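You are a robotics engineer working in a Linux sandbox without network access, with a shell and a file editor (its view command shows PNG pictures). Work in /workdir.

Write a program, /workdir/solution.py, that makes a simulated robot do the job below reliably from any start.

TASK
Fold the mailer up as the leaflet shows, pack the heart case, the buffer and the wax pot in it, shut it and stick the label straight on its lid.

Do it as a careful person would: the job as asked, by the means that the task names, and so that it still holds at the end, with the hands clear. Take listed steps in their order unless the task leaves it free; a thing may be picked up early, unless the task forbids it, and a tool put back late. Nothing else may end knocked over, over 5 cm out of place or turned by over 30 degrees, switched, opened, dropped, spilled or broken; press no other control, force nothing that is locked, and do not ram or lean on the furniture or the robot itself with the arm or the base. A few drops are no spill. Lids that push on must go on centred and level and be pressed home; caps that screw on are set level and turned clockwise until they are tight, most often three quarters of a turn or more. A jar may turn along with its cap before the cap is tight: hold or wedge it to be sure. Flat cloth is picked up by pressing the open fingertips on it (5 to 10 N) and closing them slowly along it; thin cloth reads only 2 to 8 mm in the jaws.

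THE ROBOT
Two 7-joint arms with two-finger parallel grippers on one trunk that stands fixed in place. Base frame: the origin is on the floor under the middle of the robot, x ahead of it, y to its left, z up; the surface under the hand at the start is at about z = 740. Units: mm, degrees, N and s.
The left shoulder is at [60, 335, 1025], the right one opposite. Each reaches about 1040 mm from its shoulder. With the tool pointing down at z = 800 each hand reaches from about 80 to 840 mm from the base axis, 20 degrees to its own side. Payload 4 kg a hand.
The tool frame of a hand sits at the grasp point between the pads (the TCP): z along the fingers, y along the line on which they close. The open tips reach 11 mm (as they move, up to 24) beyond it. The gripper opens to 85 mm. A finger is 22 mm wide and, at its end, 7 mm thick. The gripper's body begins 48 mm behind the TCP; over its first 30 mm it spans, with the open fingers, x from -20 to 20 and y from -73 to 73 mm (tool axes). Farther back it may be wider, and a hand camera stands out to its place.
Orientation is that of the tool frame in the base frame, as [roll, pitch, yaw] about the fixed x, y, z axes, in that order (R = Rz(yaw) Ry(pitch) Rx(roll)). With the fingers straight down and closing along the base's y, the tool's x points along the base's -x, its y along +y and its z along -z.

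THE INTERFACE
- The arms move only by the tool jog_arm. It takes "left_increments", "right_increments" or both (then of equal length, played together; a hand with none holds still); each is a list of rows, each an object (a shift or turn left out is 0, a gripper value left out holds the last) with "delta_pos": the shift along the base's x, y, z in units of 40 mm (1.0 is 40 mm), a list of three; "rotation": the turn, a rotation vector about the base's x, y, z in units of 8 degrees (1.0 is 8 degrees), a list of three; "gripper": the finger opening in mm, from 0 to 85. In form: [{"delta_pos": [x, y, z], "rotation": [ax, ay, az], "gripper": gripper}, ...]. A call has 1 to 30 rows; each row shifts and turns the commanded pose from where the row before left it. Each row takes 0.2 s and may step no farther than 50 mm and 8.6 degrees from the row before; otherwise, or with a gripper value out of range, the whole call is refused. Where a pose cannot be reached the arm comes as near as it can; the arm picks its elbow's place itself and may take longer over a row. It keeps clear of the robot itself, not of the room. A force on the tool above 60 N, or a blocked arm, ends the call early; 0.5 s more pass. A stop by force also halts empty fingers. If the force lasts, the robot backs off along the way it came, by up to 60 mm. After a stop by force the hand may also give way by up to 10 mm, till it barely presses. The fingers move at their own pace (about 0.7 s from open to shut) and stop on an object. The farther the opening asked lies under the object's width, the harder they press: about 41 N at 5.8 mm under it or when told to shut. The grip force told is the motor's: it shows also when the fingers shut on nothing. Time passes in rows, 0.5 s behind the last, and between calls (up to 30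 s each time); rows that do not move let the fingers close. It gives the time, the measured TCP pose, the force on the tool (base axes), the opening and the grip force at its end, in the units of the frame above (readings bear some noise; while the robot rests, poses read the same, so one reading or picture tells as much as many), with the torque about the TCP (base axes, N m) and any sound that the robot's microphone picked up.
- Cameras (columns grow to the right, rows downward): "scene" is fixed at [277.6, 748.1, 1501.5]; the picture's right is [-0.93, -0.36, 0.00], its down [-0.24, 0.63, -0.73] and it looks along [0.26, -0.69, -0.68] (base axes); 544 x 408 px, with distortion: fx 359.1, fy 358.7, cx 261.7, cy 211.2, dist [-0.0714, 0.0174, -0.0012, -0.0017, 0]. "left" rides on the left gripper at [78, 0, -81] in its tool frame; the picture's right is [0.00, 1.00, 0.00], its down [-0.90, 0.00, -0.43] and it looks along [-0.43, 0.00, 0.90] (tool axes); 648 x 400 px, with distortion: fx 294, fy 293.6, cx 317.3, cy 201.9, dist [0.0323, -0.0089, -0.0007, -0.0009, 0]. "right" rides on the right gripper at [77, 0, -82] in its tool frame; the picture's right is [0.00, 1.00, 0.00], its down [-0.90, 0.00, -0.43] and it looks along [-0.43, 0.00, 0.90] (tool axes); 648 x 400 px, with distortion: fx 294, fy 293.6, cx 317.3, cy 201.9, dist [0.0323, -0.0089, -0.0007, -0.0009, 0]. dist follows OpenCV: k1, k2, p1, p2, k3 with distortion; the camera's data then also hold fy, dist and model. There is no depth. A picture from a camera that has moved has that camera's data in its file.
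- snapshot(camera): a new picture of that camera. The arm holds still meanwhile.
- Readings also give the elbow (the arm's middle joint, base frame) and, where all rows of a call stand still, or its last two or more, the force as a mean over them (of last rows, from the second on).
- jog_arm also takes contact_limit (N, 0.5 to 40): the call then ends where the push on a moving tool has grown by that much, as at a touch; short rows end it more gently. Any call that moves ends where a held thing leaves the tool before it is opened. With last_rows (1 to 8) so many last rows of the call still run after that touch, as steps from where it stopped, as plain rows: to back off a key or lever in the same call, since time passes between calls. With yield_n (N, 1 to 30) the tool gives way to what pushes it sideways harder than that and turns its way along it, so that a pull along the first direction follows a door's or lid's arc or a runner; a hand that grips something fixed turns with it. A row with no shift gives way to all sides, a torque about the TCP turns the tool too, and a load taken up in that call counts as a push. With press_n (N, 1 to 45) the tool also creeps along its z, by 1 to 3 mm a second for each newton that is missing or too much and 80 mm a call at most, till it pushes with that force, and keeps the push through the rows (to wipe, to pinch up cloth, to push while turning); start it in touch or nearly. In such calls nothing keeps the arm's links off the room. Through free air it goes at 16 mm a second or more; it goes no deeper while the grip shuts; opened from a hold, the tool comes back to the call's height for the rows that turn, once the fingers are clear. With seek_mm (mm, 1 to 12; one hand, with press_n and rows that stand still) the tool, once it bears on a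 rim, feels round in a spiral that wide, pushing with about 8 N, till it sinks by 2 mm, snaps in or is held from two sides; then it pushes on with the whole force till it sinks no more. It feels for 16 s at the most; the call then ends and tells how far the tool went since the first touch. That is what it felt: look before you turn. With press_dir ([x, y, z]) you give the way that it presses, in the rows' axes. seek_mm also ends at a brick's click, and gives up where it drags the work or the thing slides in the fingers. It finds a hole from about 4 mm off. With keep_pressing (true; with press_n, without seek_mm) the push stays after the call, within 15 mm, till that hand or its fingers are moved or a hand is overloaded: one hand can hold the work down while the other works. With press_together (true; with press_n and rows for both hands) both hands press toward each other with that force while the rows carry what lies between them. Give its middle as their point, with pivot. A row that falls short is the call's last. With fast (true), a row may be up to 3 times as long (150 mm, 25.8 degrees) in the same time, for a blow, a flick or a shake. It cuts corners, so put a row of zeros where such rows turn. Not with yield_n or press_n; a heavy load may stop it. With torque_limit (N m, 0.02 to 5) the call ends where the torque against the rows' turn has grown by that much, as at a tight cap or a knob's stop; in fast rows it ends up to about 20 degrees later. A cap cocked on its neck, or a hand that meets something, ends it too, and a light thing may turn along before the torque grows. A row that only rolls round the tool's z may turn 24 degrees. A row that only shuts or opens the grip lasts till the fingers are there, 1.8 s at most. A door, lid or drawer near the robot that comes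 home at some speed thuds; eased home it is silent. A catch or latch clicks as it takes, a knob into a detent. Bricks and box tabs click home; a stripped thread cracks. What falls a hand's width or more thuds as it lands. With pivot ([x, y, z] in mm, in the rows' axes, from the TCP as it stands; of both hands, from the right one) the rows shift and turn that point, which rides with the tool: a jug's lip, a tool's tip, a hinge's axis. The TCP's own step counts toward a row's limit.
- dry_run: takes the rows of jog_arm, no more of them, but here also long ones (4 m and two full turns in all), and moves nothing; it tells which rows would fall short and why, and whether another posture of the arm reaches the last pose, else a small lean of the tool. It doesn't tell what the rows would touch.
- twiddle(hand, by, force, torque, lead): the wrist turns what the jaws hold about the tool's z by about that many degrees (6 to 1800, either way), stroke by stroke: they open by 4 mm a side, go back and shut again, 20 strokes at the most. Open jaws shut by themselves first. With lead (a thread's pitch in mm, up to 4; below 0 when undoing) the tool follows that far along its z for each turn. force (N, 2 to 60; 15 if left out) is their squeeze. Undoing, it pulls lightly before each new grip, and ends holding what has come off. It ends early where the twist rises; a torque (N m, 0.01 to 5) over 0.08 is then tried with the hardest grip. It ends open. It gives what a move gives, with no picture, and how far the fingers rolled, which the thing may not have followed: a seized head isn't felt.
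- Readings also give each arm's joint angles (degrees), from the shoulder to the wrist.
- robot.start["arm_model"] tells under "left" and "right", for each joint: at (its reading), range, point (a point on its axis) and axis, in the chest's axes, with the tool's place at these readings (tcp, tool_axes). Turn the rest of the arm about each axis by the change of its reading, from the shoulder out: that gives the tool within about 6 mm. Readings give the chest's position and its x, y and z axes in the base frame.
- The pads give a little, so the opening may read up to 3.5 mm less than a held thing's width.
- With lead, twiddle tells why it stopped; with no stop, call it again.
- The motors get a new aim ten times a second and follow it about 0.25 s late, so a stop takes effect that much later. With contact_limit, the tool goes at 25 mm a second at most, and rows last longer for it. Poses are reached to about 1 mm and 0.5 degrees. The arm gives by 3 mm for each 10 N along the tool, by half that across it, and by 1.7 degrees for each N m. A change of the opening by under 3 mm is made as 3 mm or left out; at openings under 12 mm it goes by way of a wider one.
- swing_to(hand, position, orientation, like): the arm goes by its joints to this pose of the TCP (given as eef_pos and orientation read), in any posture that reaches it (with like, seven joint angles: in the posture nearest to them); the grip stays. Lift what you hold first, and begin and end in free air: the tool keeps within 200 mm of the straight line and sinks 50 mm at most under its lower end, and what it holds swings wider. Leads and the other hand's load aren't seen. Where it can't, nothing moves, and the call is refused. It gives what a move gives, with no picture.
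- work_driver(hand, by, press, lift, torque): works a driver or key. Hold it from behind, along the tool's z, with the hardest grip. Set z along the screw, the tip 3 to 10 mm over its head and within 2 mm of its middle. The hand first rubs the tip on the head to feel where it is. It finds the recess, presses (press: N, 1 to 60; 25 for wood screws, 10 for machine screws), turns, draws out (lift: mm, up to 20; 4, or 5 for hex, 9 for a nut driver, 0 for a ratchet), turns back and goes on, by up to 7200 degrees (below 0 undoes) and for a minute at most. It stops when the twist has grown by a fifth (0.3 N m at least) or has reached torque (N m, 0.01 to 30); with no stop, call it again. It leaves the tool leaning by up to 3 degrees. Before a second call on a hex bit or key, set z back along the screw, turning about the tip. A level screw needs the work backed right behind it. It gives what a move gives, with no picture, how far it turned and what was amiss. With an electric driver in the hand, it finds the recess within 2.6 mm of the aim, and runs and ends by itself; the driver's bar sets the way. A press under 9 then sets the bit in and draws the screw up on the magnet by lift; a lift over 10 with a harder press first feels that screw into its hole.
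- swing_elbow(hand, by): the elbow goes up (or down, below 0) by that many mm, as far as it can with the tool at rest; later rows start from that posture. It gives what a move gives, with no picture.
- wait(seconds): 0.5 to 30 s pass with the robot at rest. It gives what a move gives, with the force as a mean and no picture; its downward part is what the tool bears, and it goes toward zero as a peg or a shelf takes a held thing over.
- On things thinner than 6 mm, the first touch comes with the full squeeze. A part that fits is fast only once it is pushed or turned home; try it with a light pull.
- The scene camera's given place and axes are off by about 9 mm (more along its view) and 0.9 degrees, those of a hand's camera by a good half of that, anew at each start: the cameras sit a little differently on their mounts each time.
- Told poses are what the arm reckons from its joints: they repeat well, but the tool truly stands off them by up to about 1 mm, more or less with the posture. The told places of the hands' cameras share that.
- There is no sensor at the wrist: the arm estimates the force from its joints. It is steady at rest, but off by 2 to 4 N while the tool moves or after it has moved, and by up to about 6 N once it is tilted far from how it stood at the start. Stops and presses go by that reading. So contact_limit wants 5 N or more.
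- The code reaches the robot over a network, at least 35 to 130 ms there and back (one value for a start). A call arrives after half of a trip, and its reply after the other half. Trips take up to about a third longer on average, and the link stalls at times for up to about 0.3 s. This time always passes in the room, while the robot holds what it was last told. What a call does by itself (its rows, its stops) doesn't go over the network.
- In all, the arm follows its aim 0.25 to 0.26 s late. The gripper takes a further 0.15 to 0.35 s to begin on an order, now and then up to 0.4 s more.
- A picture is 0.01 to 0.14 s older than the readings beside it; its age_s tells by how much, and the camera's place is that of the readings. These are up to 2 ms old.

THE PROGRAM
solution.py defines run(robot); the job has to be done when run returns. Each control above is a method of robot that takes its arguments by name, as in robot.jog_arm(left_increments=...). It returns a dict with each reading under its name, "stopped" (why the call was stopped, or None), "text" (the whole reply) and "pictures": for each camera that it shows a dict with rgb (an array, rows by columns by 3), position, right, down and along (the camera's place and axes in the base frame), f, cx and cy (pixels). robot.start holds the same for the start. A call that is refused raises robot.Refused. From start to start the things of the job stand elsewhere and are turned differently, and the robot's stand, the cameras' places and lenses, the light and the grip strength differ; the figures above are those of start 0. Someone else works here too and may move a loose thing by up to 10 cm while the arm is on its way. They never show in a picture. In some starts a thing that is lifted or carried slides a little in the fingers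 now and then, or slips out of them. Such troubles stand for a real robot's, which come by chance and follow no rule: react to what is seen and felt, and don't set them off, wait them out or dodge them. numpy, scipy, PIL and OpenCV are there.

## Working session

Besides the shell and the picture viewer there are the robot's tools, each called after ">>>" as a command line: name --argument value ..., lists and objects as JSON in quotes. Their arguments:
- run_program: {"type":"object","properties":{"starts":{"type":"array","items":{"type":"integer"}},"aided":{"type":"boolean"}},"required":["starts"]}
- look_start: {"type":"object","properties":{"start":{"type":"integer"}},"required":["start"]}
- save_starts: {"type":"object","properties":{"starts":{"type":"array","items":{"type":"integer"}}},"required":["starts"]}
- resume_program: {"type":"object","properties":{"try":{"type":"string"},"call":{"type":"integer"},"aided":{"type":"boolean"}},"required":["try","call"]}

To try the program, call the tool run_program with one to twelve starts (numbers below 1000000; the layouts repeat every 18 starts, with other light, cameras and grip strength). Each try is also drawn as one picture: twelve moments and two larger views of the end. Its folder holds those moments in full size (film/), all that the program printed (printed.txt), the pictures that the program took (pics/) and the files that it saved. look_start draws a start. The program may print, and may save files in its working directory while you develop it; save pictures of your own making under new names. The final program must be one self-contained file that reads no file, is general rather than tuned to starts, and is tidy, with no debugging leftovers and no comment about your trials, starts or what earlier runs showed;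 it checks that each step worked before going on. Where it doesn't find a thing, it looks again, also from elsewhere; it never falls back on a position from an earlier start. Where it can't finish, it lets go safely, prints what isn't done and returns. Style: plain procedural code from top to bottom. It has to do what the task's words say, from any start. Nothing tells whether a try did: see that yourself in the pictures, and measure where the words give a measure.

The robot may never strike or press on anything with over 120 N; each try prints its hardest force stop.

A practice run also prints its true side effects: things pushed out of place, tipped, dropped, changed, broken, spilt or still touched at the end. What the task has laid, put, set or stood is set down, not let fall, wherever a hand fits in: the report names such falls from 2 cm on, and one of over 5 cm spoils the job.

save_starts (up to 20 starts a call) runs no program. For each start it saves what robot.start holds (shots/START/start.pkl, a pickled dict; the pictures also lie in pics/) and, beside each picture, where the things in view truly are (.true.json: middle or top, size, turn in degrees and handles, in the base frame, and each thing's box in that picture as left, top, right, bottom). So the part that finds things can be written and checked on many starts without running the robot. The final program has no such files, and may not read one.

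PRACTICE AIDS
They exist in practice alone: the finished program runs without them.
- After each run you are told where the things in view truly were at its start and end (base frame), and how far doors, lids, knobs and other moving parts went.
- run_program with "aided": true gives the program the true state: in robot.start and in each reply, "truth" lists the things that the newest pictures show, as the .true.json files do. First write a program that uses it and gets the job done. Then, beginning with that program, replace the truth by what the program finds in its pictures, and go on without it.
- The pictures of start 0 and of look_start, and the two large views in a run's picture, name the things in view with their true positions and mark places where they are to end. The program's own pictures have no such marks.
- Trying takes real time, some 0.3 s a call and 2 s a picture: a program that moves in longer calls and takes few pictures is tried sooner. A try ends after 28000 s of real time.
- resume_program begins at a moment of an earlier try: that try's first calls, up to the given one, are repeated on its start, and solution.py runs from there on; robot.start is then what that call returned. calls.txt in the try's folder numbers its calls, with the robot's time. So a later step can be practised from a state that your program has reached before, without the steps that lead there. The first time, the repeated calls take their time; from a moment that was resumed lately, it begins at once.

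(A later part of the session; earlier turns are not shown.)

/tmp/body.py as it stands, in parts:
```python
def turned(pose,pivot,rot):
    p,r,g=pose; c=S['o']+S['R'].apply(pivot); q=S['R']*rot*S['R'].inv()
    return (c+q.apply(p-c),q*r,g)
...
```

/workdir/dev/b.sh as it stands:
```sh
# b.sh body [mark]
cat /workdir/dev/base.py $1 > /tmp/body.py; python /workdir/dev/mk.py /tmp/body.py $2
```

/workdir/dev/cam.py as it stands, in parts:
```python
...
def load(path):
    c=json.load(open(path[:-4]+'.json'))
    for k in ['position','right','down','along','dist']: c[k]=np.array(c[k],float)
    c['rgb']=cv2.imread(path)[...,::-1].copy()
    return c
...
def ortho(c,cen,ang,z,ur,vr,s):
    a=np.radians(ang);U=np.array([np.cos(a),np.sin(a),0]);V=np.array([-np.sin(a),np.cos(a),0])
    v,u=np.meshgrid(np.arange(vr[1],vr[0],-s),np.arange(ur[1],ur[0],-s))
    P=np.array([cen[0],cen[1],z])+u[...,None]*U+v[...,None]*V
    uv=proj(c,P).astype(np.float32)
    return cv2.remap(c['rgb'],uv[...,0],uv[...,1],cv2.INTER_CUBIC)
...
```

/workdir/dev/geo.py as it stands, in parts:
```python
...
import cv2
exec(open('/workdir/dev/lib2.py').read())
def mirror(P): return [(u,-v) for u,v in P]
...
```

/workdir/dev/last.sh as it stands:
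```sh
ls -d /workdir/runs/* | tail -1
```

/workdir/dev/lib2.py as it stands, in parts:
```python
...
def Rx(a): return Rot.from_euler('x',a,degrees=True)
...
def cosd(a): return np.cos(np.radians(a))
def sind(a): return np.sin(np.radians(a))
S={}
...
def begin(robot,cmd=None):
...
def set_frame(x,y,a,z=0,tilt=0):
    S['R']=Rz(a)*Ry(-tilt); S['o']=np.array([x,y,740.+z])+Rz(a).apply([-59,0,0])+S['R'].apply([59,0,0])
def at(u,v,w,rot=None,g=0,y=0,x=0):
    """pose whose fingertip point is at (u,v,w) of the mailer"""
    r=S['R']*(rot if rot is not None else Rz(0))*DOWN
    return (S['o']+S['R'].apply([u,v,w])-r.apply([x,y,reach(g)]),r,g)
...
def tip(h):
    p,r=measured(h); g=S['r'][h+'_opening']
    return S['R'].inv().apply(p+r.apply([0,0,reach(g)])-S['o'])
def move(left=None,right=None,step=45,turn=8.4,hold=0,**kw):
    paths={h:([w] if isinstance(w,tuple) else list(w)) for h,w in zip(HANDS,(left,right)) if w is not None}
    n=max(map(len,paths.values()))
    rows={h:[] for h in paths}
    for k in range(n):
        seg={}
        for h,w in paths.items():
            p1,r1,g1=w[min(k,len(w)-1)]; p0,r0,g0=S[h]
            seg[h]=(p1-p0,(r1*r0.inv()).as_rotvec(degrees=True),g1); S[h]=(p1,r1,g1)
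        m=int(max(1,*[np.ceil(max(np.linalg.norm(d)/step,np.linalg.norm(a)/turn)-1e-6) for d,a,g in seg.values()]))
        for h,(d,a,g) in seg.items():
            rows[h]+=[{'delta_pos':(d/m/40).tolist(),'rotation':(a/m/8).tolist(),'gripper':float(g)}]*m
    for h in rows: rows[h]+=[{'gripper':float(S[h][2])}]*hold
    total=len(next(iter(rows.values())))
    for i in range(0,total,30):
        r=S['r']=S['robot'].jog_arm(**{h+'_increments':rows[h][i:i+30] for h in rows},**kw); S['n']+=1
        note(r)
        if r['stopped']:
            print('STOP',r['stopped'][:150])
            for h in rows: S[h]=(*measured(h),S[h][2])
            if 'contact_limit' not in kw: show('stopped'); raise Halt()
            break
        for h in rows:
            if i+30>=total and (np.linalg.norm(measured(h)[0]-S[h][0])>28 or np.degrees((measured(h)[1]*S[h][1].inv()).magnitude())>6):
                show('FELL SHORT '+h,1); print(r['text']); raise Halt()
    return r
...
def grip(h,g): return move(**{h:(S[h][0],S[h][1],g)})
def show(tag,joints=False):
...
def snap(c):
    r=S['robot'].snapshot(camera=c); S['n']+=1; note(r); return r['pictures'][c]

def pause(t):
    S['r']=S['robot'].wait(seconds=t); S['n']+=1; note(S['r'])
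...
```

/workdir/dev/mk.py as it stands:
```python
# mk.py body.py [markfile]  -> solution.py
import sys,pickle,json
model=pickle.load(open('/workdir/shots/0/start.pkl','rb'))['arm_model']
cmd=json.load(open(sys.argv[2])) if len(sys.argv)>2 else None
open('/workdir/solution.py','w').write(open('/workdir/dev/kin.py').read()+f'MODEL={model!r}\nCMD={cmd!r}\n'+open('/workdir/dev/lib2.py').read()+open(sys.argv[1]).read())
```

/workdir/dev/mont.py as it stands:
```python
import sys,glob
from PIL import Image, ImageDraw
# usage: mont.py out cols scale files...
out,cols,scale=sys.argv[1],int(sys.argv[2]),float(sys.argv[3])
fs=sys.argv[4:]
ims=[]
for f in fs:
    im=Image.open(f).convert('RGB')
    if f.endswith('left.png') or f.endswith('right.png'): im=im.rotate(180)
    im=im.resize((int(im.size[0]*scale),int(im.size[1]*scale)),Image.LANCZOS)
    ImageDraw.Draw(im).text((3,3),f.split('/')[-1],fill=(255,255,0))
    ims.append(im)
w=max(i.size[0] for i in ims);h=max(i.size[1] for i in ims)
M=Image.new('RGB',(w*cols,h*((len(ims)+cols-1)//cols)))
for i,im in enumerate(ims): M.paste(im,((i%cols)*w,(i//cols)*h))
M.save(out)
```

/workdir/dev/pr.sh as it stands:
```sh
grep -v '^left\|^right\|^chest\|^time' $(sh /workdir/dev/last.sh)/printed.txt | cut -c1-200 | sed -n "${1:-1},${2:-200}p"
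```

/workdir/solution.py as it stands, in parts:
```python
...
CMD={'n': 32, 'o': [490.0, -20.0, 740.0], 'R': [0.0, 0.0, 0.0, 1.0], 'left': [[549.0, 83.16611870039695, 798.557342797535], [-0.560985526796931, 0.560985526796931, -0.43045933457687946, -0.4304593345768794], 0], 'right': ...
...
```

>>> resume_program --try "034_start0" --call 32 --aided true

```text
start 0: the program ran to its end; ended at 92 s after 7 calls; force stops 0; side effects: pk box back is still touched; pk box left back ear is still touched; picture: runs/036_start0/film.png
truly, at the start (base frame, mm): mailer middle [517.0, -25.0, 741.0], turned -106.0 degrees; heart case middle [440.0, 416.0, 748.0], turned 170.0 degrees; mailer inside top [520.0, -26.0, 743.0], turned -106.0 degrees; buffer middle [646.0, 325.0, 748.0], turned 115.0 degrees; wax pot middle [730.0, 192.0, 748.0], turned 25.0 degrees; label middle [691.0, -386.0, 815.0], turned -65.0 degrees; mailer right outer wall middle [478.0, -155.0, 741.0], turned to -0.0 degrees (shut 90.0, open 0.0); mailer right wall top middle [467.0, -194.0, 741.0], turned to 0.0 degrees (shut 90.0, open 0.0); mailer right back ear middle [573.0, -168.0, 741.0], turned to 0.0 degrees (shut 90.0, open 0.0); mailer right inner wall middle [455.0, -233.0, 741.0], turned to 0.0 degrees (shut 90.0, open 0.0); mailer right front ear middle [391.0, -114.0, 741.0], turned to -0.0 degrees (shut 90.0, open 0.0); mailer back wall middle [609.0, -52.0, 741.0], turned to -0.0 degrees (shut 90.0, open 0.0); mailer right lid wing middle [667.0, -189.0, 741.0], turned to 0.0 degrees (shut 90.0, open 0.0); mailer left front ear middle [460.0, 119.0, 741.0], turned to -0.0 degrees (shut 90.0, open 0.0); mailer front wall middle [424.0, 2.0, 741.0], turned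 to -0.0 degrees (shut 90.0, open 0.0); mailer lid middle [700.0, -79.0, 741.0], turned to -0.0 degrees (shut 90.0, open 0.0)
truly, at the end (base frame, mm): mailer middle [490.0, -19.0, 742.0], turned -90.0 degrees; heart case middle [440.0, 416.0, 748.0], turned 170.0 degrees; mailer inside top [494.0, -19.0, 743.0], turned -90.0 degrees; buffer middle [646.0, 325.0, 748.0], turned 115.0 degrees; wax pot middle [730.0, 192.0, 748.0], turned 25.0 degrees; label middle [691.0, -386.0, 815.0], turned -65.0 degrees; mailer right outer wall middle [490.0, -117.0, 779.0], turned to 89.9 degrees (shut 90.0, open 0.0); mailer right inner wall middle [490.0, -110.0, 782.0], turned to 109.2 degrees (shut 90.0, open 0.0); mailer right front ear middle [453.0, -114.0, 781.0], turned to 89.6 degrees (shut 90.0, open 0.0); mailer left back ear middle [549.0, 103.0, 778.0], turned to 0.4 degrees (shut 90.0, open 0.0); mailer right back ear middle [523.0, -114.0, 778.0], turned to 89.6 degrees (shut 90.0, open 0.0); mailer right wall top middle [490.0, -114.0, 818.0], turned to 69.9 degrees (shut 90.0, open 0.0); mailer left lid wing middle [550.0, 96.0, 874.0], turned to 0.2 degrees (shut 90.0, open 0.0); mailer left outer wall middle [490.0, 117.0, 742.0], turned to 0.3 degrees (shut 90.0, open 0.0); mailer back wall middle [549.0, -19.0, 779.0], turned to 89.8 degrees (shut 90.0, open 0.0); mailer front wall middle [427.0, -19.0, 778.0], turned to 82.8 degrees (shut 90.0, open 0.0)
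truly, parts that move: mailer right outer wall turns from 90 (shut) to 0 (open) degrees: -0 at the start, -0 to 90.2 on the way, 89.9 at the end; mailer right wall top turns from 90 (shut) to 0 (open) degrees: 0 at the start, -0.1 to 79.8 on the way, 69.9 at the end; mailer right back ear turns from 90 (shut) to 0 (open) degrees: 0 at the start, -1 to 155.4 on the way, 89.6 at the end; mailer right inner wall turns from 90 (shut) to 0 (open) degrees: 0 at the start, 0 to 110.3 on the way, 109.2 at the end; mailer right front ear turns from 90 (shut) to 0 (open) degrees: -0 at the start, -36.2 to 152.8 on the way, 89.6 at the end; mailer back wall turns from 90 (shut) to 0 (open) degrees: -0 at the start, -0 to 89.9 on the way, 89.8 at the end; mailer right lid wing turns from 90 (shut) to 0 (open) degrees: 0 at the start, 0 to 1.4 on the way, 1.3 at the end; mailer left front ear turns from 90 (shut) to 0 (open) degrees: -0 at the start, -36.2 to -0 on the way, -16.4 at the end
#33 t84 B68: L[59.8,81.7,57.8] g3.3 F[0,6,6] R[-12.2,-82.1,48.3] g42.9 F[-1,1,5] gap 135/318
      [490, -17, 741] 0.0 0 bw=90 rbe=90 rfe=89 riw=57 rlw=1 row=89 rwt=77
#34 t85 B74: L[59.7,81.4,57.7] g3.3 F[0,5,7] R[-12.0,-83.8,42.0] g34.1 F[0,1,3] gap 136/308
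      [490, -18, 741] 0.0 0 bw=90 rbe=90 rfe=89 riw=67 rlw=1 row=89 rwt=80
#35 t87 B80: L[59.7,80.8,57.5] g3.3 F[1,4,6] R[-12.4,-87.5,37.9] g26.4 F[0,3,1] gap 138/296
      [490, -18, 741] 0.0 0 bw=90 rbe=90 rfe=89 riw=80 rlw=1 row=89 rwt=79
#36 t88 B85: L[59.6,80.7,57.5] g3.3 F[1,4,6] R[-12.4,-90.6,35.3] g18.5 F[-1,2,4] gap 136/284
      [490, -18, 741] 0.0 0 bw=90 rbe=90 rfe=89 riw=90 rlw=1 row=89 rwt=80
MARK B85 36
#37 t89 25: L[59.6,80.6,57.5] g3.3 F[1,4,6] R[-12.2,-89.3,25.8] g18.7 F[-1,4,4] gap 127/268
      [490, -18, 741] 0.0 0 bw=90 fw=83 rbe=90 rfe=90 riw=92 row=89 rwt=78
#38 t90 w15: L[59.5,80.5,57.5] g3.3 F[1,4,6] R[-11.2,-93.8,17.5] g9.7 F[-2,-4,7] gap 127/264
      [490, -19, 741] 0.0 0 bw=90 fw=83 rbe=90 rfe=90 riw=110 row=90 rwt=70
STOP stopped in row 1 (right hand): the held thing left the tool; the commanded pose is now the measured one
#39 t92 stopped: L[59.7,80.5,57.5] g2.9 F[1,2,-2] R[-12.0,-91.3,8.4] g18.5 F[-1,0,2] gap 123/259
      [490, -19, 742] 0.0 0 bw=90 fw=83 rbe=90 rfe=90 riw=109 row=90 rwt=70
```

```bash
cd /workdir; sh dev/pr.sh 1 16
```

```text
#33 t84 B68: L[59.8,81.7,57.8] g3.3 F[0,6,6] R[-12.2,-82.1,48.3] g42.9 F[-1,1,5] gap 135/318
      [490, -17, 741] 0.0 0 bw=90 rbe=90 rfe=89 riw=57 rlw=1 row=89 rwt=77
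#34 t85 B74: L[59.7,81.4,57.7] g3.3 F[0,5,7] R[-12.0,-83.8,42.0] g34.1 F[0,1,3] gap 136/308
      [490, -18, 741] 0.0 0 bw=90 rbe=90 rfe=89 riw=67 rlw=1 row=89 rwt=80
#35 t87 B80: L[59.7,80.8,57.5] g3.3 F[1,4,6] R[-12.4,-87.5,37.9] g26.4 F[0,3,1] gap 138/296
      [490, -18, 741] 0.0 0 bw=90 rbe=90 rfe=89 riw=80 rlw=1 row=89 rwt=79
#36 t88 B85: L[59.6,80.7,57.5] g3.3 F[1,4,6] R[-12.4,-90.6,35.3] g18.5 F[-1,2,4] gap 136/284
      [490, -18, 741] 0.0 0 bw=90 rbe=90 rfe=89 riw=90 rlw=1 row=89 rwt=80
MARK B85 36
#37 t89 25: L[59.6,80.6,57.5] g3.3 F[1,4,6] R[-12.2,-89.3,25.8] g18.7 F[-1,4,4] gap 127/268
      [490, -18, 741] 0.0 0 bw=90 fw=83 rbe=90 rfe=90 riw=92 row=89 rwt=78
#38 t90 w15: L[59.5,80.5,57.5] g3.3 F[1,4,6] R[-11.2,-93.8,17.5] g9.7 F[-2,-4,7] gap 127/264
      [490, -19, 741] 0.0 0 bw=90 fw=83 rbe=90 rfe=90 riw=110 row=90 rwt=70
STOP stopped in row 1 (right hand): the held thing left the tool; the commanded pose is now the measured one
#39 t92 stopped: L[59.7,80.5,57.5] g2.9 F[1,2,-2] R[-12.0,-91.3,8.4] g18.5 F[-1,0,2] gap 123/259
      [490, -19, 742] 0.0 0 bw=90 fw=83 rbe=90 rfe=90 riw=109 row=90 rwt=70
```

```bash
cd /workdir; tail -5 runs/036_start0/calls.txt | cut -c1-300; cat > dev/t1.py <<'E'
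def run(robot):
    begin(robot); set_frame(490,-19,0); s=-1; h='right'
    S['n']=39
    try:
        print(S['r']['text'])
        move(right=at(-12,-91,8,g=30)); show('30')
        move(right=at(-12,-91,95,g=30)); show('up'); snap('right')
        move(right=at(-12,-94,90,g=0)); show('shut')
        for w in (80,77,74,70,65):
            move(right=at(-12,-94,w,g=0),step=5); show('w%d'%w)
        print(S['r']['text'])
        move(right=at(-12,-60,130,g=0)); show('up')
        snap('right')
    except Halt: pass
E
sh dev/b.sh dev/t1.py
```

```text
35 86.6 s jog_arm
36 87.9 s jog_arm
37 88.6 s jog_arm
38 90.5 s jog_arm
39 91.8 s jog_arm
```

>>> resume_program --try "036_start0" --call 39 --aided true

```text
start 0: the program ran to its end; ended at 101 s after 11 calls; force stops 0; side effects: pk box back is still touched; pk box left back ear is still touched; picture: runs/037_start0/film.png
truly, at the start (base frame, mm): mailer middle [517.0, -25.0, 741.0], turned -106.0 degrees; heart case middle [440.0, 416.0, 748.0], turned 170.0 degrees; mailer inside top [520.0, -26.0, 743.0], turned -106.0 degrees; buffer middle [646.0, 325.0, 748.0], turned 115.0 degrees; wax pot middle [730.0, 192.0, 748.0], turned 25.0 degrees; label middle [691.0, -386.0, 815.0], turned -65.0 degrees; mailer right outer wall middle [478.0, -155.0, 741.0], turned to -0.0 degrees (shut 90.0, open 0.0); mailer right wall top middle [467.0, -194.0, 741.0], turned to 0.0 degrees (shut 90.0, open 0.0); mailer right back ear middle [573.0, -168.0, 741.0], turned to 0.0 degrees (shut 90.0, open 0.0); mailer right inner wall middle [455.0, -233.0, 741.0], turned to 0.0 degrees (shut 90.0, open 0.0); mailer right front ear middle [391.0, -114.0, 741.0], turned to -0.0 degrees (shut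 90.0, open 0.0); mailer back wall middle [609.0, -52.0, 741.0], turned to -0.0 degrees (shut 90.0, open 0.0); mailer right lid wing middle [667.0, -189.0, 741.0], turned to 0.0 degrees (shut 90.0, open 0.0); mailer left front ear middle [460.0, 119.0, 741.0], turned to -0.0 degrees (shut 90.0, open 0.0); mailer front wall middle [424.0, 2.0, 741.0], turned to -0.0 degrees (shut 90.0, open 0.0); mailer lid middle [700.0, -79.0, 741.0], turned to -0.0 degrees (shut 90.0, open 0.0)
truly, at the end (base frame, mm): mailer middle [490.0, -19.0, 742.0], turned -90.0 degrees; heart case middle [440.0, 416.0, 748.0], turned 170.0 degrees; mailer inside top [494.0, -19.0, 743.0], turned -90.0 degrees; buffer middle [646.0, 325.0, 748.0], turned 115.0 degrees; wax pot middle [730.0, 192.0, 748.0], turned 25.0 degrees; label middle [691.0, -386.0, 815.0], turned -65.0 degrees; mailer left back ear middle [549.0, 103.0, 778.0], turned to 0.1 degrees (shut 90.0, open 0.0); mailer left lid wing middle [550.0, 96.0, 874.0], turned to 0.2 degrees (shut 90.0, open 0.0); mailer right inner wall middle [491.0, -130.0, 822.0], turned to 60.5 degrees (shut 90.0, open 0.0); mailer left outer wall middle [490.0, 117.0, 742.0], turned to 0.1 degrees (shut 90.0, open 0.0); mailer right lid wing middle [550.0, -134.0, 874.0], turned to 1.3 degrees (shut 90.0, open 0.0); mailer lid middle [550.0, -19.0, 874.0], turned to -0.0 degrees (shut 90.0, open 0.0); mailer back wall middle [550.0, -19.0, 779.0], turned to 89.5 degrees (shut 90.0, open 0.0); mailer left wall top middle [490.0, 158.0, 742.0], turned to 1.0 degrees (shut 90.0, open 0.0); mailer tuck flap middle [551.0, -18.0, 965.0], turned to 0.0 degrees (shut 90.0, open 0.0); mailer right front ear middle [454.0, -116.0, 781.0], turned to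 85.1 degrees (shut 90.0, open 0.0)
truly, parts that move: mailer right outer wall turns from 90 (shut) to 0 (open) degrees: -0 at the start, -0 to 90.2 on the way, 52.6 at the end; mailer right wall top turns from 90 (shut) to 0 (open) degrees: 0 at the start, 0 to 79.8 on the way, 48.2 at the end; mailer right back ear turns from 90 (shut) to 0 (open) degrees: 0 at the start, 0 to 89.8 on the way, 86.7 at the end; mailer right inner wall turns from 90 (shut) to 0 (open) degrees: 0 at the start, 0 to 110.3 on the way, 60.5 at the end; mailer right front ear turns from 90 (shut) to 0 (open) degrees: -0 at the start, -0 to 95.3 on the way, 85.1 at the end; mailer back wall turns from 90 (shut) to 0 (open) degrees: -0 at the start, -0 to 89.9 on the way, 89.5 at the end; mailer right lid wing turns from 90 (shut) to 0 (open) degrees: 0 at the start, 0 to 1.3 on the way, 1.3 at the end; mailer left front ear turns from 90 (shut) to 0 (open) degrees: -0 at the start, -0 to -0 on the way, -0 at the end
of: [360.0, -80.0]
chest position: [0.1, 0.0, 1025.0]
chest axes: [[1.0, 0.0, 0.0], [0.0, 1.0, 0.0], [0.0, 0.0, 1.0]]
stopped in row 1 (right hand): the held thing left the tool; the commanded pose is now the measured one
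#40 t93 30: L[59.5,79.7,57.6] g3.3 F[1,4,-3] R[-11.6,-90.7,8.6] g30.4 F[0,0,4] gap 121/258
      [490, -19, 741] 0.0 0 bw=90 fw=83 rbe=90 rfe=90 riw=100 row=90 rwt=68
#41 t94 up: L[59.4,79.5,57.7] g3.3 F[1,3,-2] R[-12.3,-90.8,95.5] g30.4 F[-1,-1,0] gap 153/310
      [490, -19, 742] 0.0 0 bw=90 rbe=87 rfe=85 riw=62 rlw=1 row=54 rwt=45
#43 t96 shut: L[59.5,79.6,57.7] g3.3 F[1,3,-2] R[-12.2,-94.3,90.1] g0.0 F[-2,2,0] gap 162/309
      [490, -19, 742] 0.0 0 bw=90 rbe=86 rfe=85 riw=62 rlw=1 row=51 rwt=46
#44 t97 w80: L[59.4,79.5,57.7] g3.3 F[1,3,-2] R[-12.0,-94.3,80.8] g0.0 F[-1,0,3] gap 157/303
      [490, -19, 742] 0.0 0 bw=90 rbe=86 rfe=85 riw=68 rlw=1 row=49 rwt=49
#45 t97 w77: L[59.5,79.5,57.7] g3.3 F[1,3,-3] R[-12.0,-93.4,80.0] g0.0 F[-2,0,7] gap 156/302
      [490, -19, 741] 0.0 0 bw=90 rbe=86 rfe=87 riw=68 rlw=1 row=49 rwt=49
#46 t98 w74: L[59.5,79.5,57.7] g3.3 F[2,3,-3] R[-12.2,-92.3,79.9] g0.0 F[-4,0,12] gap 155/301
      [490, -19, 741] 0.0 0 bw=90 rbe=86 rfe=88 riw=68 rlw=1 row=50 rwt=49
#47 t99 w70: L[59.4,79.5,57.7] g3.3 F[2,3,-3] R[-12.1,-90.9,79.4] g0.0 F[-4,2,18] gap 154/302
      [490, -19, 741] 0.0 0 bw=90 rbe=86 rfe=91 riw=68 rlw=1 row=51 rwt=49
#48 t100 w65: L[59.4,79.5,57.7] g3.3 F[2,3,-4] R[-12.1,-88.6,78.8] g0.0 F[-4,2,27] gap 153/300
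      [490, -19, 741] 0.0 0 bw=90 rbe=87 rfe=95 riw=69 rlw=1 row=53 rwt=48
time_s: 99.7
left_eef_pos: [549.3, 83.9, 803.7]
left_orientation: [179.5, -75.5, -89.2]
left_wrist_force: [1.8, 2.8, -3.6]
left_wrist_torque: [-0.29, 0.1, -0.36]
left_opening: 3.3
left_finger_force: 35.5
left_joint angles: [-42.8, 99.4, -73.3, 91.4, 12.8, 37.0, 97.8]
left_elbow: [357.9, 620.0, 962.1]
right_eef_pos: [477.8, -107.9, 842.8]
right_orientation: [179.4, 0.3, -179.7]
right_wrist_force: [-4.0, 2.0, 26.8]
right_wrist_torque: [-0.02, 0.16, 0.08]
right_opening: 0.0
right_finger_force: 31.0
right_joint angles: [-6.9, 51.6, -60.9, 96.9, 50.3, 62.4, 110.5]
right_elbow: [383.1, -378.1, 1290.0]
right joints allow a turn about the tool's z of: [360.0, -80.0]
chest position: [-0.4, 0.1, 1025.0]
chest axes: [[1.0, 0.0, 0.0005], [0.0, 1.0, -0.0001], [-0.0005, 0.0001, 1.0]]
#49 t101 up: L[59.4,79.5,57.9] g3.3 F[1,3,-2] R[-12.3,-60.0,130.6] g0.0 F[-1,0,2] gap 157/315
      [490, -19, 742] 0.0 0 bw=90 rfe=85 riw=60 rlw=1
```

```bash
cd /workdir; sh dev/pr.sh 1 16
```

```text
stopped in row 1 (right hand): the held thing left the tool; the commanded pose is now the measured one
#40 t93 30: L[59.5,79.7,57.6] g3.3 F[1,4,-3] R[-11.6,-90.7,8.6] g30.4 F[0,0,4] gap 121/258
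      [490, -19, 741] 0.0 0 bw=90 fw=83 rbe=90 rfe=90 riw=100 row=90 rwt=68
#41 t94 up: L[59.4,79.5,57.7] g3.3 F[1,3,-2] R[-12.3,-90.8,95.5] g30.4 F[-1,-1,0] gap 153/310
      [490, -19, 742] 0.0 0 bw=90 rbe=87 rfe=85 riw=62 rlw=1 row=54 rwt=45
#43 t96 shut: L[59.5,79.6,57.7] g3.3 F[1,3,-2] R[-12.2,-94.3,90.1] g0.0 F[-2,2,0] gap 162/309
      [490, -19, 742] 0.0 0 bw=90 rbe=86 rfe=85 riw=62 rlw=1 row=51 rwt=46
#44 t97 w80: L[59.4,79.5,57.7] g3.3 F[1,3,-2] R[-12.0,-94.3,80.8] g0.0 F[-1,0,3] gap 157/303
      [490, -19, 742] 0.0 0 bw=90 rbe=86 rfe=85 riw=68 rlw=1 row=49 rwt=49
#45 t97 w77: L[59.5,79.5,57.7] g3.3 F[1,3,-3] R[-12.0,-93.4,80.0] g0.0 F[-2,0,7] gap 156/302
      [490, -19, 741] 0.0 0 bw=90 rbe=86 rfe=87 riw=68 rlw=1 row=49 rwt=49
#46 t98 w74: L[59.5,79.5,57.7] g3.3 F[2,3,-3] R[-12.2,-92.3,79.9] g0.0 F[-4,0,12] gap 155/301
      [490, -19, 741] 0.0 0 bw=90 rbe=86 rfe=88 riw=68 rlw=1 row=50 rwt=49
#47 t99 w70: L[59.4,79.5,57.7] g3.3 F[2,3,-3] R[-12.1,-90.9,79.4] g0.0 F[-4,2,18] gap 154/302
      [490, -19, 741] 0.0 0 bw=90 rbe=86 rfe=91 riw=68 rlw=1 row=51 rwt=49
#48 t100 w65: L[59.4,79.5,57.7] g3.3 F[2,3,-4] R[-12.1,-88.6,78.8] g0.0 F[-4,2,27] gap 153/300
```

```bash
cd /workdir; ls runs/037_start0/pics runs/035_start0/pics; python dev/mont.py /tmp/m.png 2 1.2 runs/037_start0/pics/*_right.png runs/035_start0/pics/0[1-9]*_right.png runs/034_start0/pics/019_left.png; python - <<'E'
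import json
for t in json.load(open('/workdir/shots/0/pics/000_scene.true.json'))['things']:
    if 'inner' in t['name'] or 'top' in t['name']: print(t)
E
```

```text
runs/035_start0/pics:
058_right.json
058_right.png

runs/037_start0/pics:
058_right.json
058_right.png
067_right.json
067_right.png
{'name': 'mailer right wall top', 'centre': [467.0, -194.0, 741.0], 'moves': 'turns', 'axis': [-0.96, 0.28, 0.0], 'pivot': [468.0, -191.0, 741.0], 'now': 0.0, 'shut_open': [90.0, 0.0], 'box': [296, 175, 325, 187]}
{'name': 'mailer right inner wall', 'centre': [455.0, -233.0, 741.0], 'handles': [[447.0, -261.0, 741.0]], 'moves': 'turns', 'axis': [-0.96, 0.28, 0.0], 'pivot': [466.0, -198.0, 741.0], 'now': 0.0, 'shut_open': [90.0, 0.0], 'box': [296, 164, 335, 186]}
```

View /tmp/m.png

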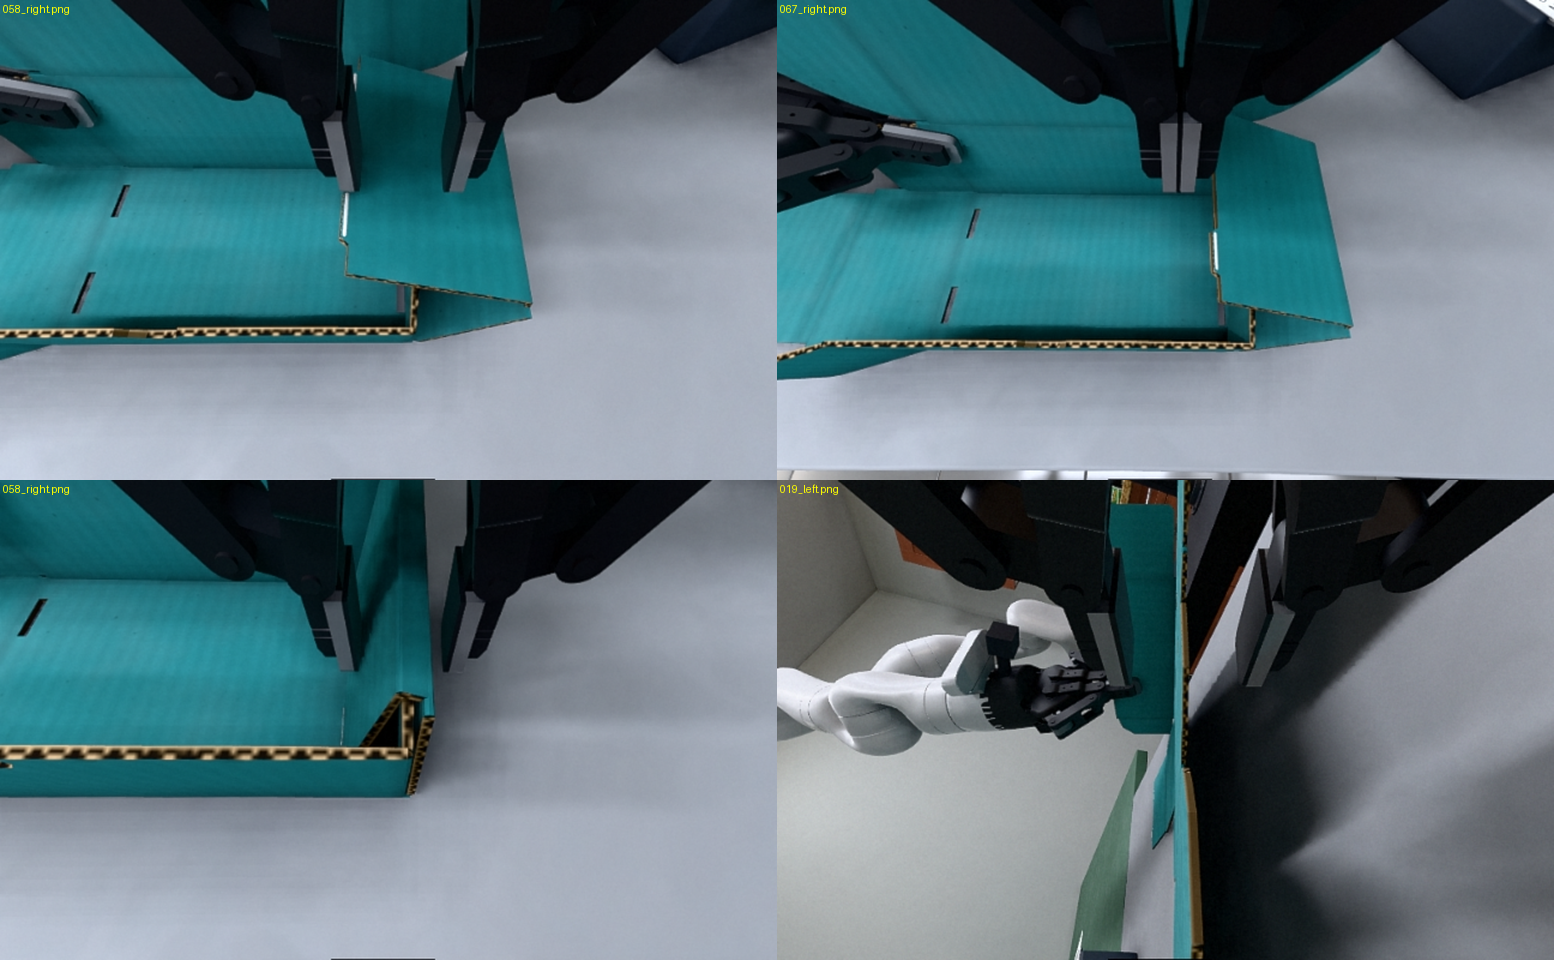

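```bash
cd /workdir; python - <<'E'
import sys; sys.path.insert(0,'dev')
from cam import *
ims=[]
for f,vr in (('runs/037_start0/pics/067_right.png',(70,120)),('runs/037_start0/pics/067_right.png',(-120,-70)),('runs/037_start0/pics/058_right.png',(70,120)),('runs/037_start0/pics/058_right.png',(-120,-70))):
    c=load(f); im=ortho(c,(490,-19),0,742.7,(-65,65),vr,0.2)
    for v in range(-120,121,5):
        x=int((vr[1]-v)/0.2); cv2.line(im,(x,0),(x,14 if v%10==0 else 7),(255,0,0))
        if v%10==0: cv2.putText(im,str(v),(x-10,28),0,0.4,(255,255,0))
    for u in range(-60,61,10):
        y=int((65-u)/0.2); cv2.line(im,(0,y),(8,y),(255,0,0)); cv2.putText(im,str(u),(10,y+4),0,0.4,(255,255,0))
    ims.append(im)
cv2.imwrite('/tmp/m.png',np.hstack(ims)[...,::-1])
E
```

```text
(no output)
```

View /tmp/m.png

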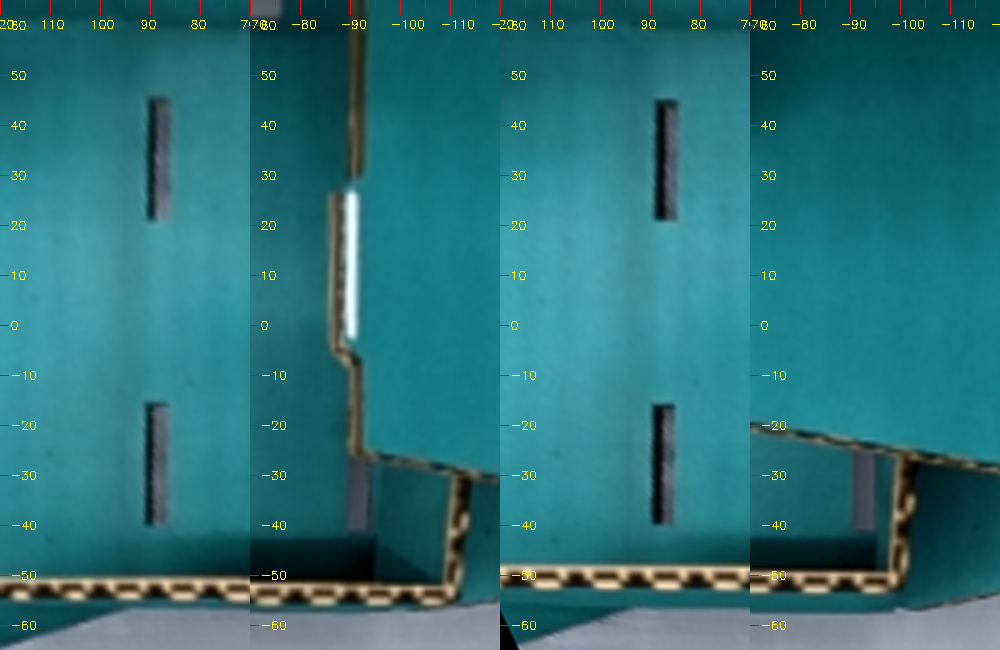

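```bash
cd /workdir; cat > dev/t1.py <<'E'
def brief(tag):
    r=S['r']; T=S['T']; A,B,C=[T['mailer right '+n]['now'] for n in('outer wall','wall top','inner wall')]
    extra=[l for l in r['text'].split('\n') if not l.startswith(('left','right','chest','time_s','stopped','stops so'))]
    v=98+75*cosd(A)+8*cosd(A+B)+74*cosd(A+B+C); w=1.35+75*sind(A)+8*sind(A+B)+74*sind(A+B+C)
    print(f"#{S['n']} {tag} {tip('right').round(1)} g{r['right_opening']} f{r['right_finger_force']} F{np.round(r['right_wrist_force'])} {A} {B} {C} tab {v:.1f} {w:.1f}",*extra)
def run(robot):
    begin(robot,CMD); s=-1; h='right'
    try:
        brief('18')
        move(right=at(-12,-99.5,35,g=15,y=7.5)); brief('15')
        move(right=at(-12,-99.5,35,g=12,y=6)); brief('12')
        for l in (-1,-2,-3,-4,-5):
            move(right=turned(at(-12,-99.5,35,g=12,y=6),[0,-99.5,73],Rx(l))); brief(f'l{l}')
        move(right=at(-12,-99.5,35,g=12,y=6)); brief('12')
        move(right=at(-12,-99.5,35,g=8,y=5)); brief('8')
        for w in (32,29,26,23,20):
            move(right=at(-12,-99.5,w,g=8,y=5)); brief(f'w{w}')
        grip('right',20); brief('open')
    except Halt: pass
E
sh dev/b.sh dev/t1.py runs/036_start0/mark_B85.json
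```

```text
(no output)
```

>>> resume_program --try "036_start0" --call 36 --aided true

```text
start 0: the program ran to its end; ended at 92 s after 3 calls; force stops 0; side effects: pk box back is still touched; pk box left back ear is still touched; pk box right inner is still touched; picture: runs/038_start0/film.png
truly, at the start (base frame, mm): mailer middle [517.0, -25.0, 741.0], turned -106.0 degrees; heart case middle [440.0, 416.0, 748.0], turned 170.0 degrees; mailer inside top [520.0, -26.0, 743.0], turned -106.0 degrees; buffer middle [646.0, 325.0, 748.0], turned 115.0 degrees; wax pot middle [730.0, 192.0, 748.0], turned 25.0 degrees; label middle [691.0, -386.0, 815.0], turned -65.0 degrees; mailer right outer wall middle [478.0, -155.0, 741.0], turned to -0.0 degrees (shut 90.0, open 0.0); mailer right wall top middle [467.0, -194.0, 741.0], turned to 0.0 degrees (shut 90.0, open 0.0); mailer right back ear middle [573.0, -168.0, 741.0], turned to 0.0 degrees (shut 90.0, open 0.0); mailer right inner wall middle [455.0, -233.0, 741.0], turned to 0.0 degrees (shut 90.0, open 0.0); mailer right front ear middle [391.0, -114.0, 741.0], turned to -0.0 degrees (shut 90.0, open 0.0); mailer back wall middle [609.0, -52.0, 741.0], turned to -0.0 degrees (shut 90.0, open 0.0); mailer right lid wing middle [667.0, -189.0, 741.0], turned to 0.0 degrees (shut 90.0, open 0.0); mailer left front ear middle [460.0, 119.0, 741.0], turned to -0.0 degrees (shut 90.0, open 0.0); mailer front wall middle [424.0, 2.0, 741.0], turned to -0.0 degrees (shut 90.0, open 0.0); mailer lid middle [700.0, -79.0, 741.0], turned to -0.0 degrees (shut 90.0, open 0.0)
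truly, at the end (base frame, mm): mailer middle [490.0, -26.0, 742.0], turned -89.0 degrees; heart case middle [440.0, 416.0, 748.0], turned 170.0 degrees; mailer inside top [494.0, -26.0, 743.0], turned -89.0 degrees; buffer middle [646.0, 325.0, 748.0], turned 115.0 degrees; wax pot middle [730.0, 192.0, 748.0], turned 25.0 degrees; label middle [691.0, -386.0, 815.0], turned -65.0 degrees; mailer right inner wall middle [491.0, -118.0, 782.0], turned to 108.9 degrees (shut 90.0, open 0.0); mailer right wall top middle [492.0, -121.0, 818.0], turned to 71.2 degrees (shut 90.0, open 0.0); mailer right outer wall middle [492.0, -124.0, 779.0], turned to 89.9 degrees (shut 90.0, open 0.0); mailer right front ear middle [454.0, -122.0, 781.0], turned to 89.6 degrees (shut 90.0, open 0.0); mailer left back ear middle [547.0, 97.0, 778.0], turned to -0.9 degrees (shut 90.0, open 0.0); mailer right back ear middle [524.0, -121.0, 778.0], turned to 89.6 degrees (shut 90.0, open 0.0); mailer left lid wing middle [547.0, 90.0, 874.0], turned to 0.2 degrees (shut 90.0, open 0.0); mailer left outer wall middle [487.0, 110.0, 742.0], turned to 0.3 degrees (shut 90.0, open 0.0); mailer back wall middle [549.0, -25.0, 779.0], turned to 89.6 degrees (shut 90.0, open 0.0); mailer right lid wing middle [551.0, -140.0, 874.0], turned to 1.3 degrees (shut 90.0, open 0.0)
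truly, parts that move: mailer right outer wall turns from 90 (shut) to 0 (open) degrees: -0 at the start, -0 to 89.9 on the way, 89.9 at the end; mailer right wall top turns from 90 (shut) to 0 (open) degrees: 0 at the start, 0 to 79.8 on the way, 71.2 at the end; mailer right back ear turns from 90 (shut) to 0 (open) degrees: 0 at the start, 0 to 89.6 on the way, 89.6 at the end; mailer right inner wall turns from 90 (shut) to 0 (open) degrees: 0 at the start, 0 to 110.8 on the way, 108.9 at the end; mailer right front ear turns from 90 (shut) to 0 (open) degrees: -0 at the start, -0 to 89.6 on the way, 89.6 at the end; mailer back wall turns from 90 (shut) to 0 (open) degrees: -0 at the start, -0 to 89.8 on the way, 89.6 at the end; mailer right lid wing turns from 90 (shut) to 0 (open) degrees: 0 at the start, 0 to 1.3 on the way, 1.3 at the end; mailer left front ear turns from 90 (shut) to 0 (open) degrees: -0 at the start, -0 to -0 on the way, -0 at the end
#36 18 [-12.2 -90.6  35.3] g18.5 f1.3 F[-1.  2.  4.] 89.2 79.8 89.6 tab 76.6 5.3
#37 15 [-11.2 -99.3  35.9] g16.1 f5.9 F[ 1. 13.  3.] 89.4 75.5 96.1 tab 79.5 5.3
#38 12 [ -11.4 -101.2   36.4] g9.7 f16.1 F[1. 6. 4.] 89.9 69.3 110.8 tab 90.7 5.2
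STOP stopped in row 1 (right hand): the held thing left the tool; the commanded pose is now the measured one
#39 t92 stopped: L[57.7,74.2,57.4] g3.3 F[2,2,-2] R[-11.7,-102.8,35.2] g12.1 F[0,3,1] gap 135/275
      [490, -26, 742] 1.0 0 bw=90 rbe=90 rfe=90 riw=109 rlw=1 row=90 rwt=71
```

```bash
cd /workdir; python - <<'E'
s=open('dev/lib2.py').read()
s=s.replace("""            if 'contact_limit' not in kw: show""","""            if 'contact_limit' not in kw and 'left the tool' not in r['stopped']: show""")
open('dev/lib2.py','w').write(s)
s=open('dev/base.py').read()
s+='''def brief(tag,h='right'):
    r=S['r']; T=S['T']; A,B,C=[T[f'mailer {h} '+n]['now'] for n in('outer wall','wall top','inner wall')]
    extra=[l for l in r['text'].split('\\n') if not l.startswith(('left','right','chest','time_s','stopped','stops so'))]
    v=98+75*cosd(A)+8*cosd(A+B)+76.6*cosd(A+B+C); w=1.35+75*sind(A)+8*sind(A+B)+76.6*sind(A+B+C)
    print(f"#{S['n']} {tag} {tip(h).round(1)} g{r[h+'_opening']} f{r[h+'_finger_force']} F{np.round(r[h+'_wrist_force'])} {A} {B} {C} tab {v:.1f} {w:.1f}",*extra)
'''
open('dev/base.py','w').write(s)
E
cat > dev/t1.py <<'E'
def run(robot):
    begin(robot,CMD); s=-1; h='right'
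    try:
        brief('18')
        move(right=at(-12,-92.5,35,g=15)); brief('15')
        move(right=at(-12,-94,35,g=12)); brief('12')
        move(right=at(-12,-94.5,35,g=8)); brief('8')
        for w in (32,29,26,23,20,17,14):
            move(right=at(-12,-94.5,w,g=8)); brief(f'w{w}')
        grip('right',20); brief('open')
    except Halt: pass
E
sh dev/b.sh dev/t1.py runs/036_start0/mark_B85.json
```

```text
(no output)
```

>>> resume_program --try "036_start0" --call 36 --aided true

```text
start 0: the program ran to its end; ended at 99 s after 11 calls; force stops 0; side effects: pk box back is still touched; pk box left back ear is still touched; picture: runs/039_start0/film.png
truly, at the start (base frame, mm): mailer middle [517.0, -25.0, 741.0], turned -106.0 degrees; heart case middle [440.0, 416.0, 748.0], turned 170.0 degrees; mailer inside top [520.0, -26.0, 743.0], turned -106.0 degrees; buffer middle [646.0, 325.0, 748.0], turned 115.0 degrees; wax pot middle [730.0, 192.0, 748.0], turned 25.0 degrees; label middle [691.0, -386.0, 815.0], turned -65.0 degrees; mailer right outer wall middle [478.0, -155.0, 741.0], turned to -0.0 degrees (shut 90.0, open 0.0); mailer right wall top middle [467.0, -194.0, 741.0], turned to 0.0 degrees (shut 90.0, open 0.0); mailer right back ear middle [573.0, -168.0, 741.0], turned to 0.0 degrees (shut 90.0, open 0.0); mailer right inner wall middle [455.0, -233.0, 741.0], turned to 0.0 degrees (shut 90.0, open 0.0); mailer right front ear middle [391.0, -114.0, 741.0], turned to -0.0 degrees (shut 90.0, open 0.0); mailer back wall middle [609.0, -52.0, 741.0], turned to -0.0 degrees (shut 90.0, open 0.0); mailer right lid wing middle [667.0, -189.0, 741.0], turned to 0.0 degrees (shut 90.0, open 0.0); mailer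 left front ear middle [460.0, 119.0, 741.0], turned to -0.0 degrees (shut 90.0, open 0.0); mailer front wall middle [424.0, 2.0, 741.0], turned to -0.0 degrees (shut 90.0, open 0.0); mailer lid middle [700.0, -79.0, 741.0], turned to -0.0 degrees (shut 90.0, open 0.0)
truly, at the end (base frame, mm): mailer middle [491.0, -20.0, 741.0], turned -90.0 degrees; heart case middle [440.0, 416.0, 748.0], turned 170.0 degrees; mailer inside top [495.0, -20.0, 743.0], turned -90.0 degrees; buffer middle [646.0, 325.0, 748.0], turned 115.0 degrees; wax pot middle [730.0, 192.0, 748.0], turned 25.0 degrees; label middle [691.0, -386.0, 815.0], turned -65.0 degrees; mailer right inner wall middle [491.0, -112.0, 781.0], turned to 101.9 degrees (shut 90.0, open 0.0); mailer right outer wall middle [491.0, -119.0, 779.0], turned to 89.7 degrees (shut 90.0, open 0.0); mailer right front ear middle [454.0, -115.0, 781.0], turned to 89.5 degrees (shut 90.0, open 0.0); mailer right wall top middle [491.0, -115.0, 817.0], turned to 77.4 degrees (shut 90.0, open 0.0); mailer left back ear middle [549.0, 102.0, 778.0], turned to -0.1 degrees (shut 90.0, open 0.0); mailer right back ear middle [524.0, -115.0, 778.0], turned to 89.5 degrees (shut 90.0, open 0.0); mailer left lid wing middle [549.0, 95.0, 874.0], turned to 0.2 degrees (shut 90.0, open 0.0); mailer left outer wall middle [490.0, 116.0, 742.0], turned to 0.3 degrees (shut 90.0, open 0.0); mailer back wall middle [550.0, -20.0, 779.0], turned to 89.9 degrees (shut 90.0, open 0.0); mailer front wall middle [427.0, -21.0, 778.0], turned to 83.3 degrees (shut 90.0, open 0.0)
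truly, parts that move: mailer right outer wall turns from 90 (shut) to 0 (open) degrees: -0 at the start, -0 to 90.2 on the way, 89.7 at the end; mailer right wall top turns from 90 (shut) to 0 (open) degrees: 0 at the start, 0 to 79.8 on the way, 77.4 at the end; mailer right back ear turns from 90 (shut) to 0 (open) degrees: 0 at the start, 0 to 89.8 on the way, 89.5 at the end; mailer right inner wall turns from 90 (shut) to 0 (open) degrees: 0 at the start, 0 to 110.9 on the way, 101.9 at the end; mailer right front ear turns from 90 (shut) to 0 (open) degrees: -0 at the start, -0 to 89.8 on the way, 89.5 at the end; mailer back wall turns from 90 (shut) to 0 (open) degrees: -0 at the start, -0 to 90 on the way, 89.9 at the end; mailer right lid wing turns from 90 (shut) to 0 (open) degrees: 0 at the start, 0 to 1.3 on the way, 1.3 at the end; mailer left front ear turns from 90 (shut) to 0 (open) degrees: -0 at the start, -0 to -0 on the way, -0 at the end
#36 18 [-12.2 -90.6  35.3] g18.5 f1.3 F[-1.  2.  4.] 89.2 79.8 89.6 tab 76.1 2.8
#37 15 [-12.  -90.8  35.4] g16.7 f7.2 F[-1.  4.  3.] 89.3 78.5 91.5 tab 76.9 2.8
#38 12 [-11.2 -93.5  35.6] g13.2 f4.8 F[1. 2. 3.] 89.6 71.1 103.6 tab 83.4 2.8
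#39 8 [-11.2 -95.1  35.7] g9.2 f21.7 F[-0.  1.  5.] 90.0 69.1 110.9 tab 90.5 2.6
#40 w32 [-11.2 -95.2  35.7] g9.2 f21.4 F[-1. -0. 11.] 90.0 69.2 110.8 tab 90.5 2.6
#41 w29 [-11.3 -95.2  35.7] g9.2 f21.4 F[-2. -1. 18.] 90.0 69.3 110.8 tab 90.7 2.6
#42 w26 [-11.2 -95.2  35.6] g9.2 f21.7 F[-4. -2. 24.] 90.0 69.5 110.5 tab 90.5 2.6
#43 w23 [-11.2 -95.1  35.3] g9.7 f21.8 F[-5. -3. 27.] 90.1 72.3 107.8 tab 90.5 2.2
#44 w20 [-11.  -94.8  33.6] g9.7 f23.0 F[-5. -2. 30.] 90.2 75.9 104.3 tab 90.5 1.7
#45 w17 [-10.7 -94.7  31. ] g9.7 f22.5 F[-4. -2. 30.] 90.2 77.3 103.0 tab 90.6 1.5
#46 w14 [-10.2 -94.8  28.2] g9.7 f22.7 F[-4. -3. 31.] 90.2 78.6 101.7 tab 90.6 1.3
#47 open [ -9.6 -94.7  28.1] g20.5 f0.0 F[-1.  0.  1.] 89.7 77.4 101.9 tab 89.3 1.5
```

```bash
cd /workdir; cat > dev/t1.py <<'E'
def run(robot):
    begin(robot); set_frame(491,-20,0); S['n']=47; s=-1; h='right'
    try:
        move(right=at(-10,-94,95,g=20)); brief('up')
        move(right=at(0,-94,86,g=0),hold=2); brief('shut')
        for w in (80,77,74,70,66):
            move(right=at(0,-94,w,g=0),step=5); brief('w%d'%w)
        move(right=at(0,-94,95,g=0)); brief('up')
        pause(3); brief('wait'); show('x')
        move(right=at(-12,-60,130,g=0)); snap('right')
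    except Halt: pass
E
sh dev/b.sh dev/t1.py
```

```text
(no output)
```

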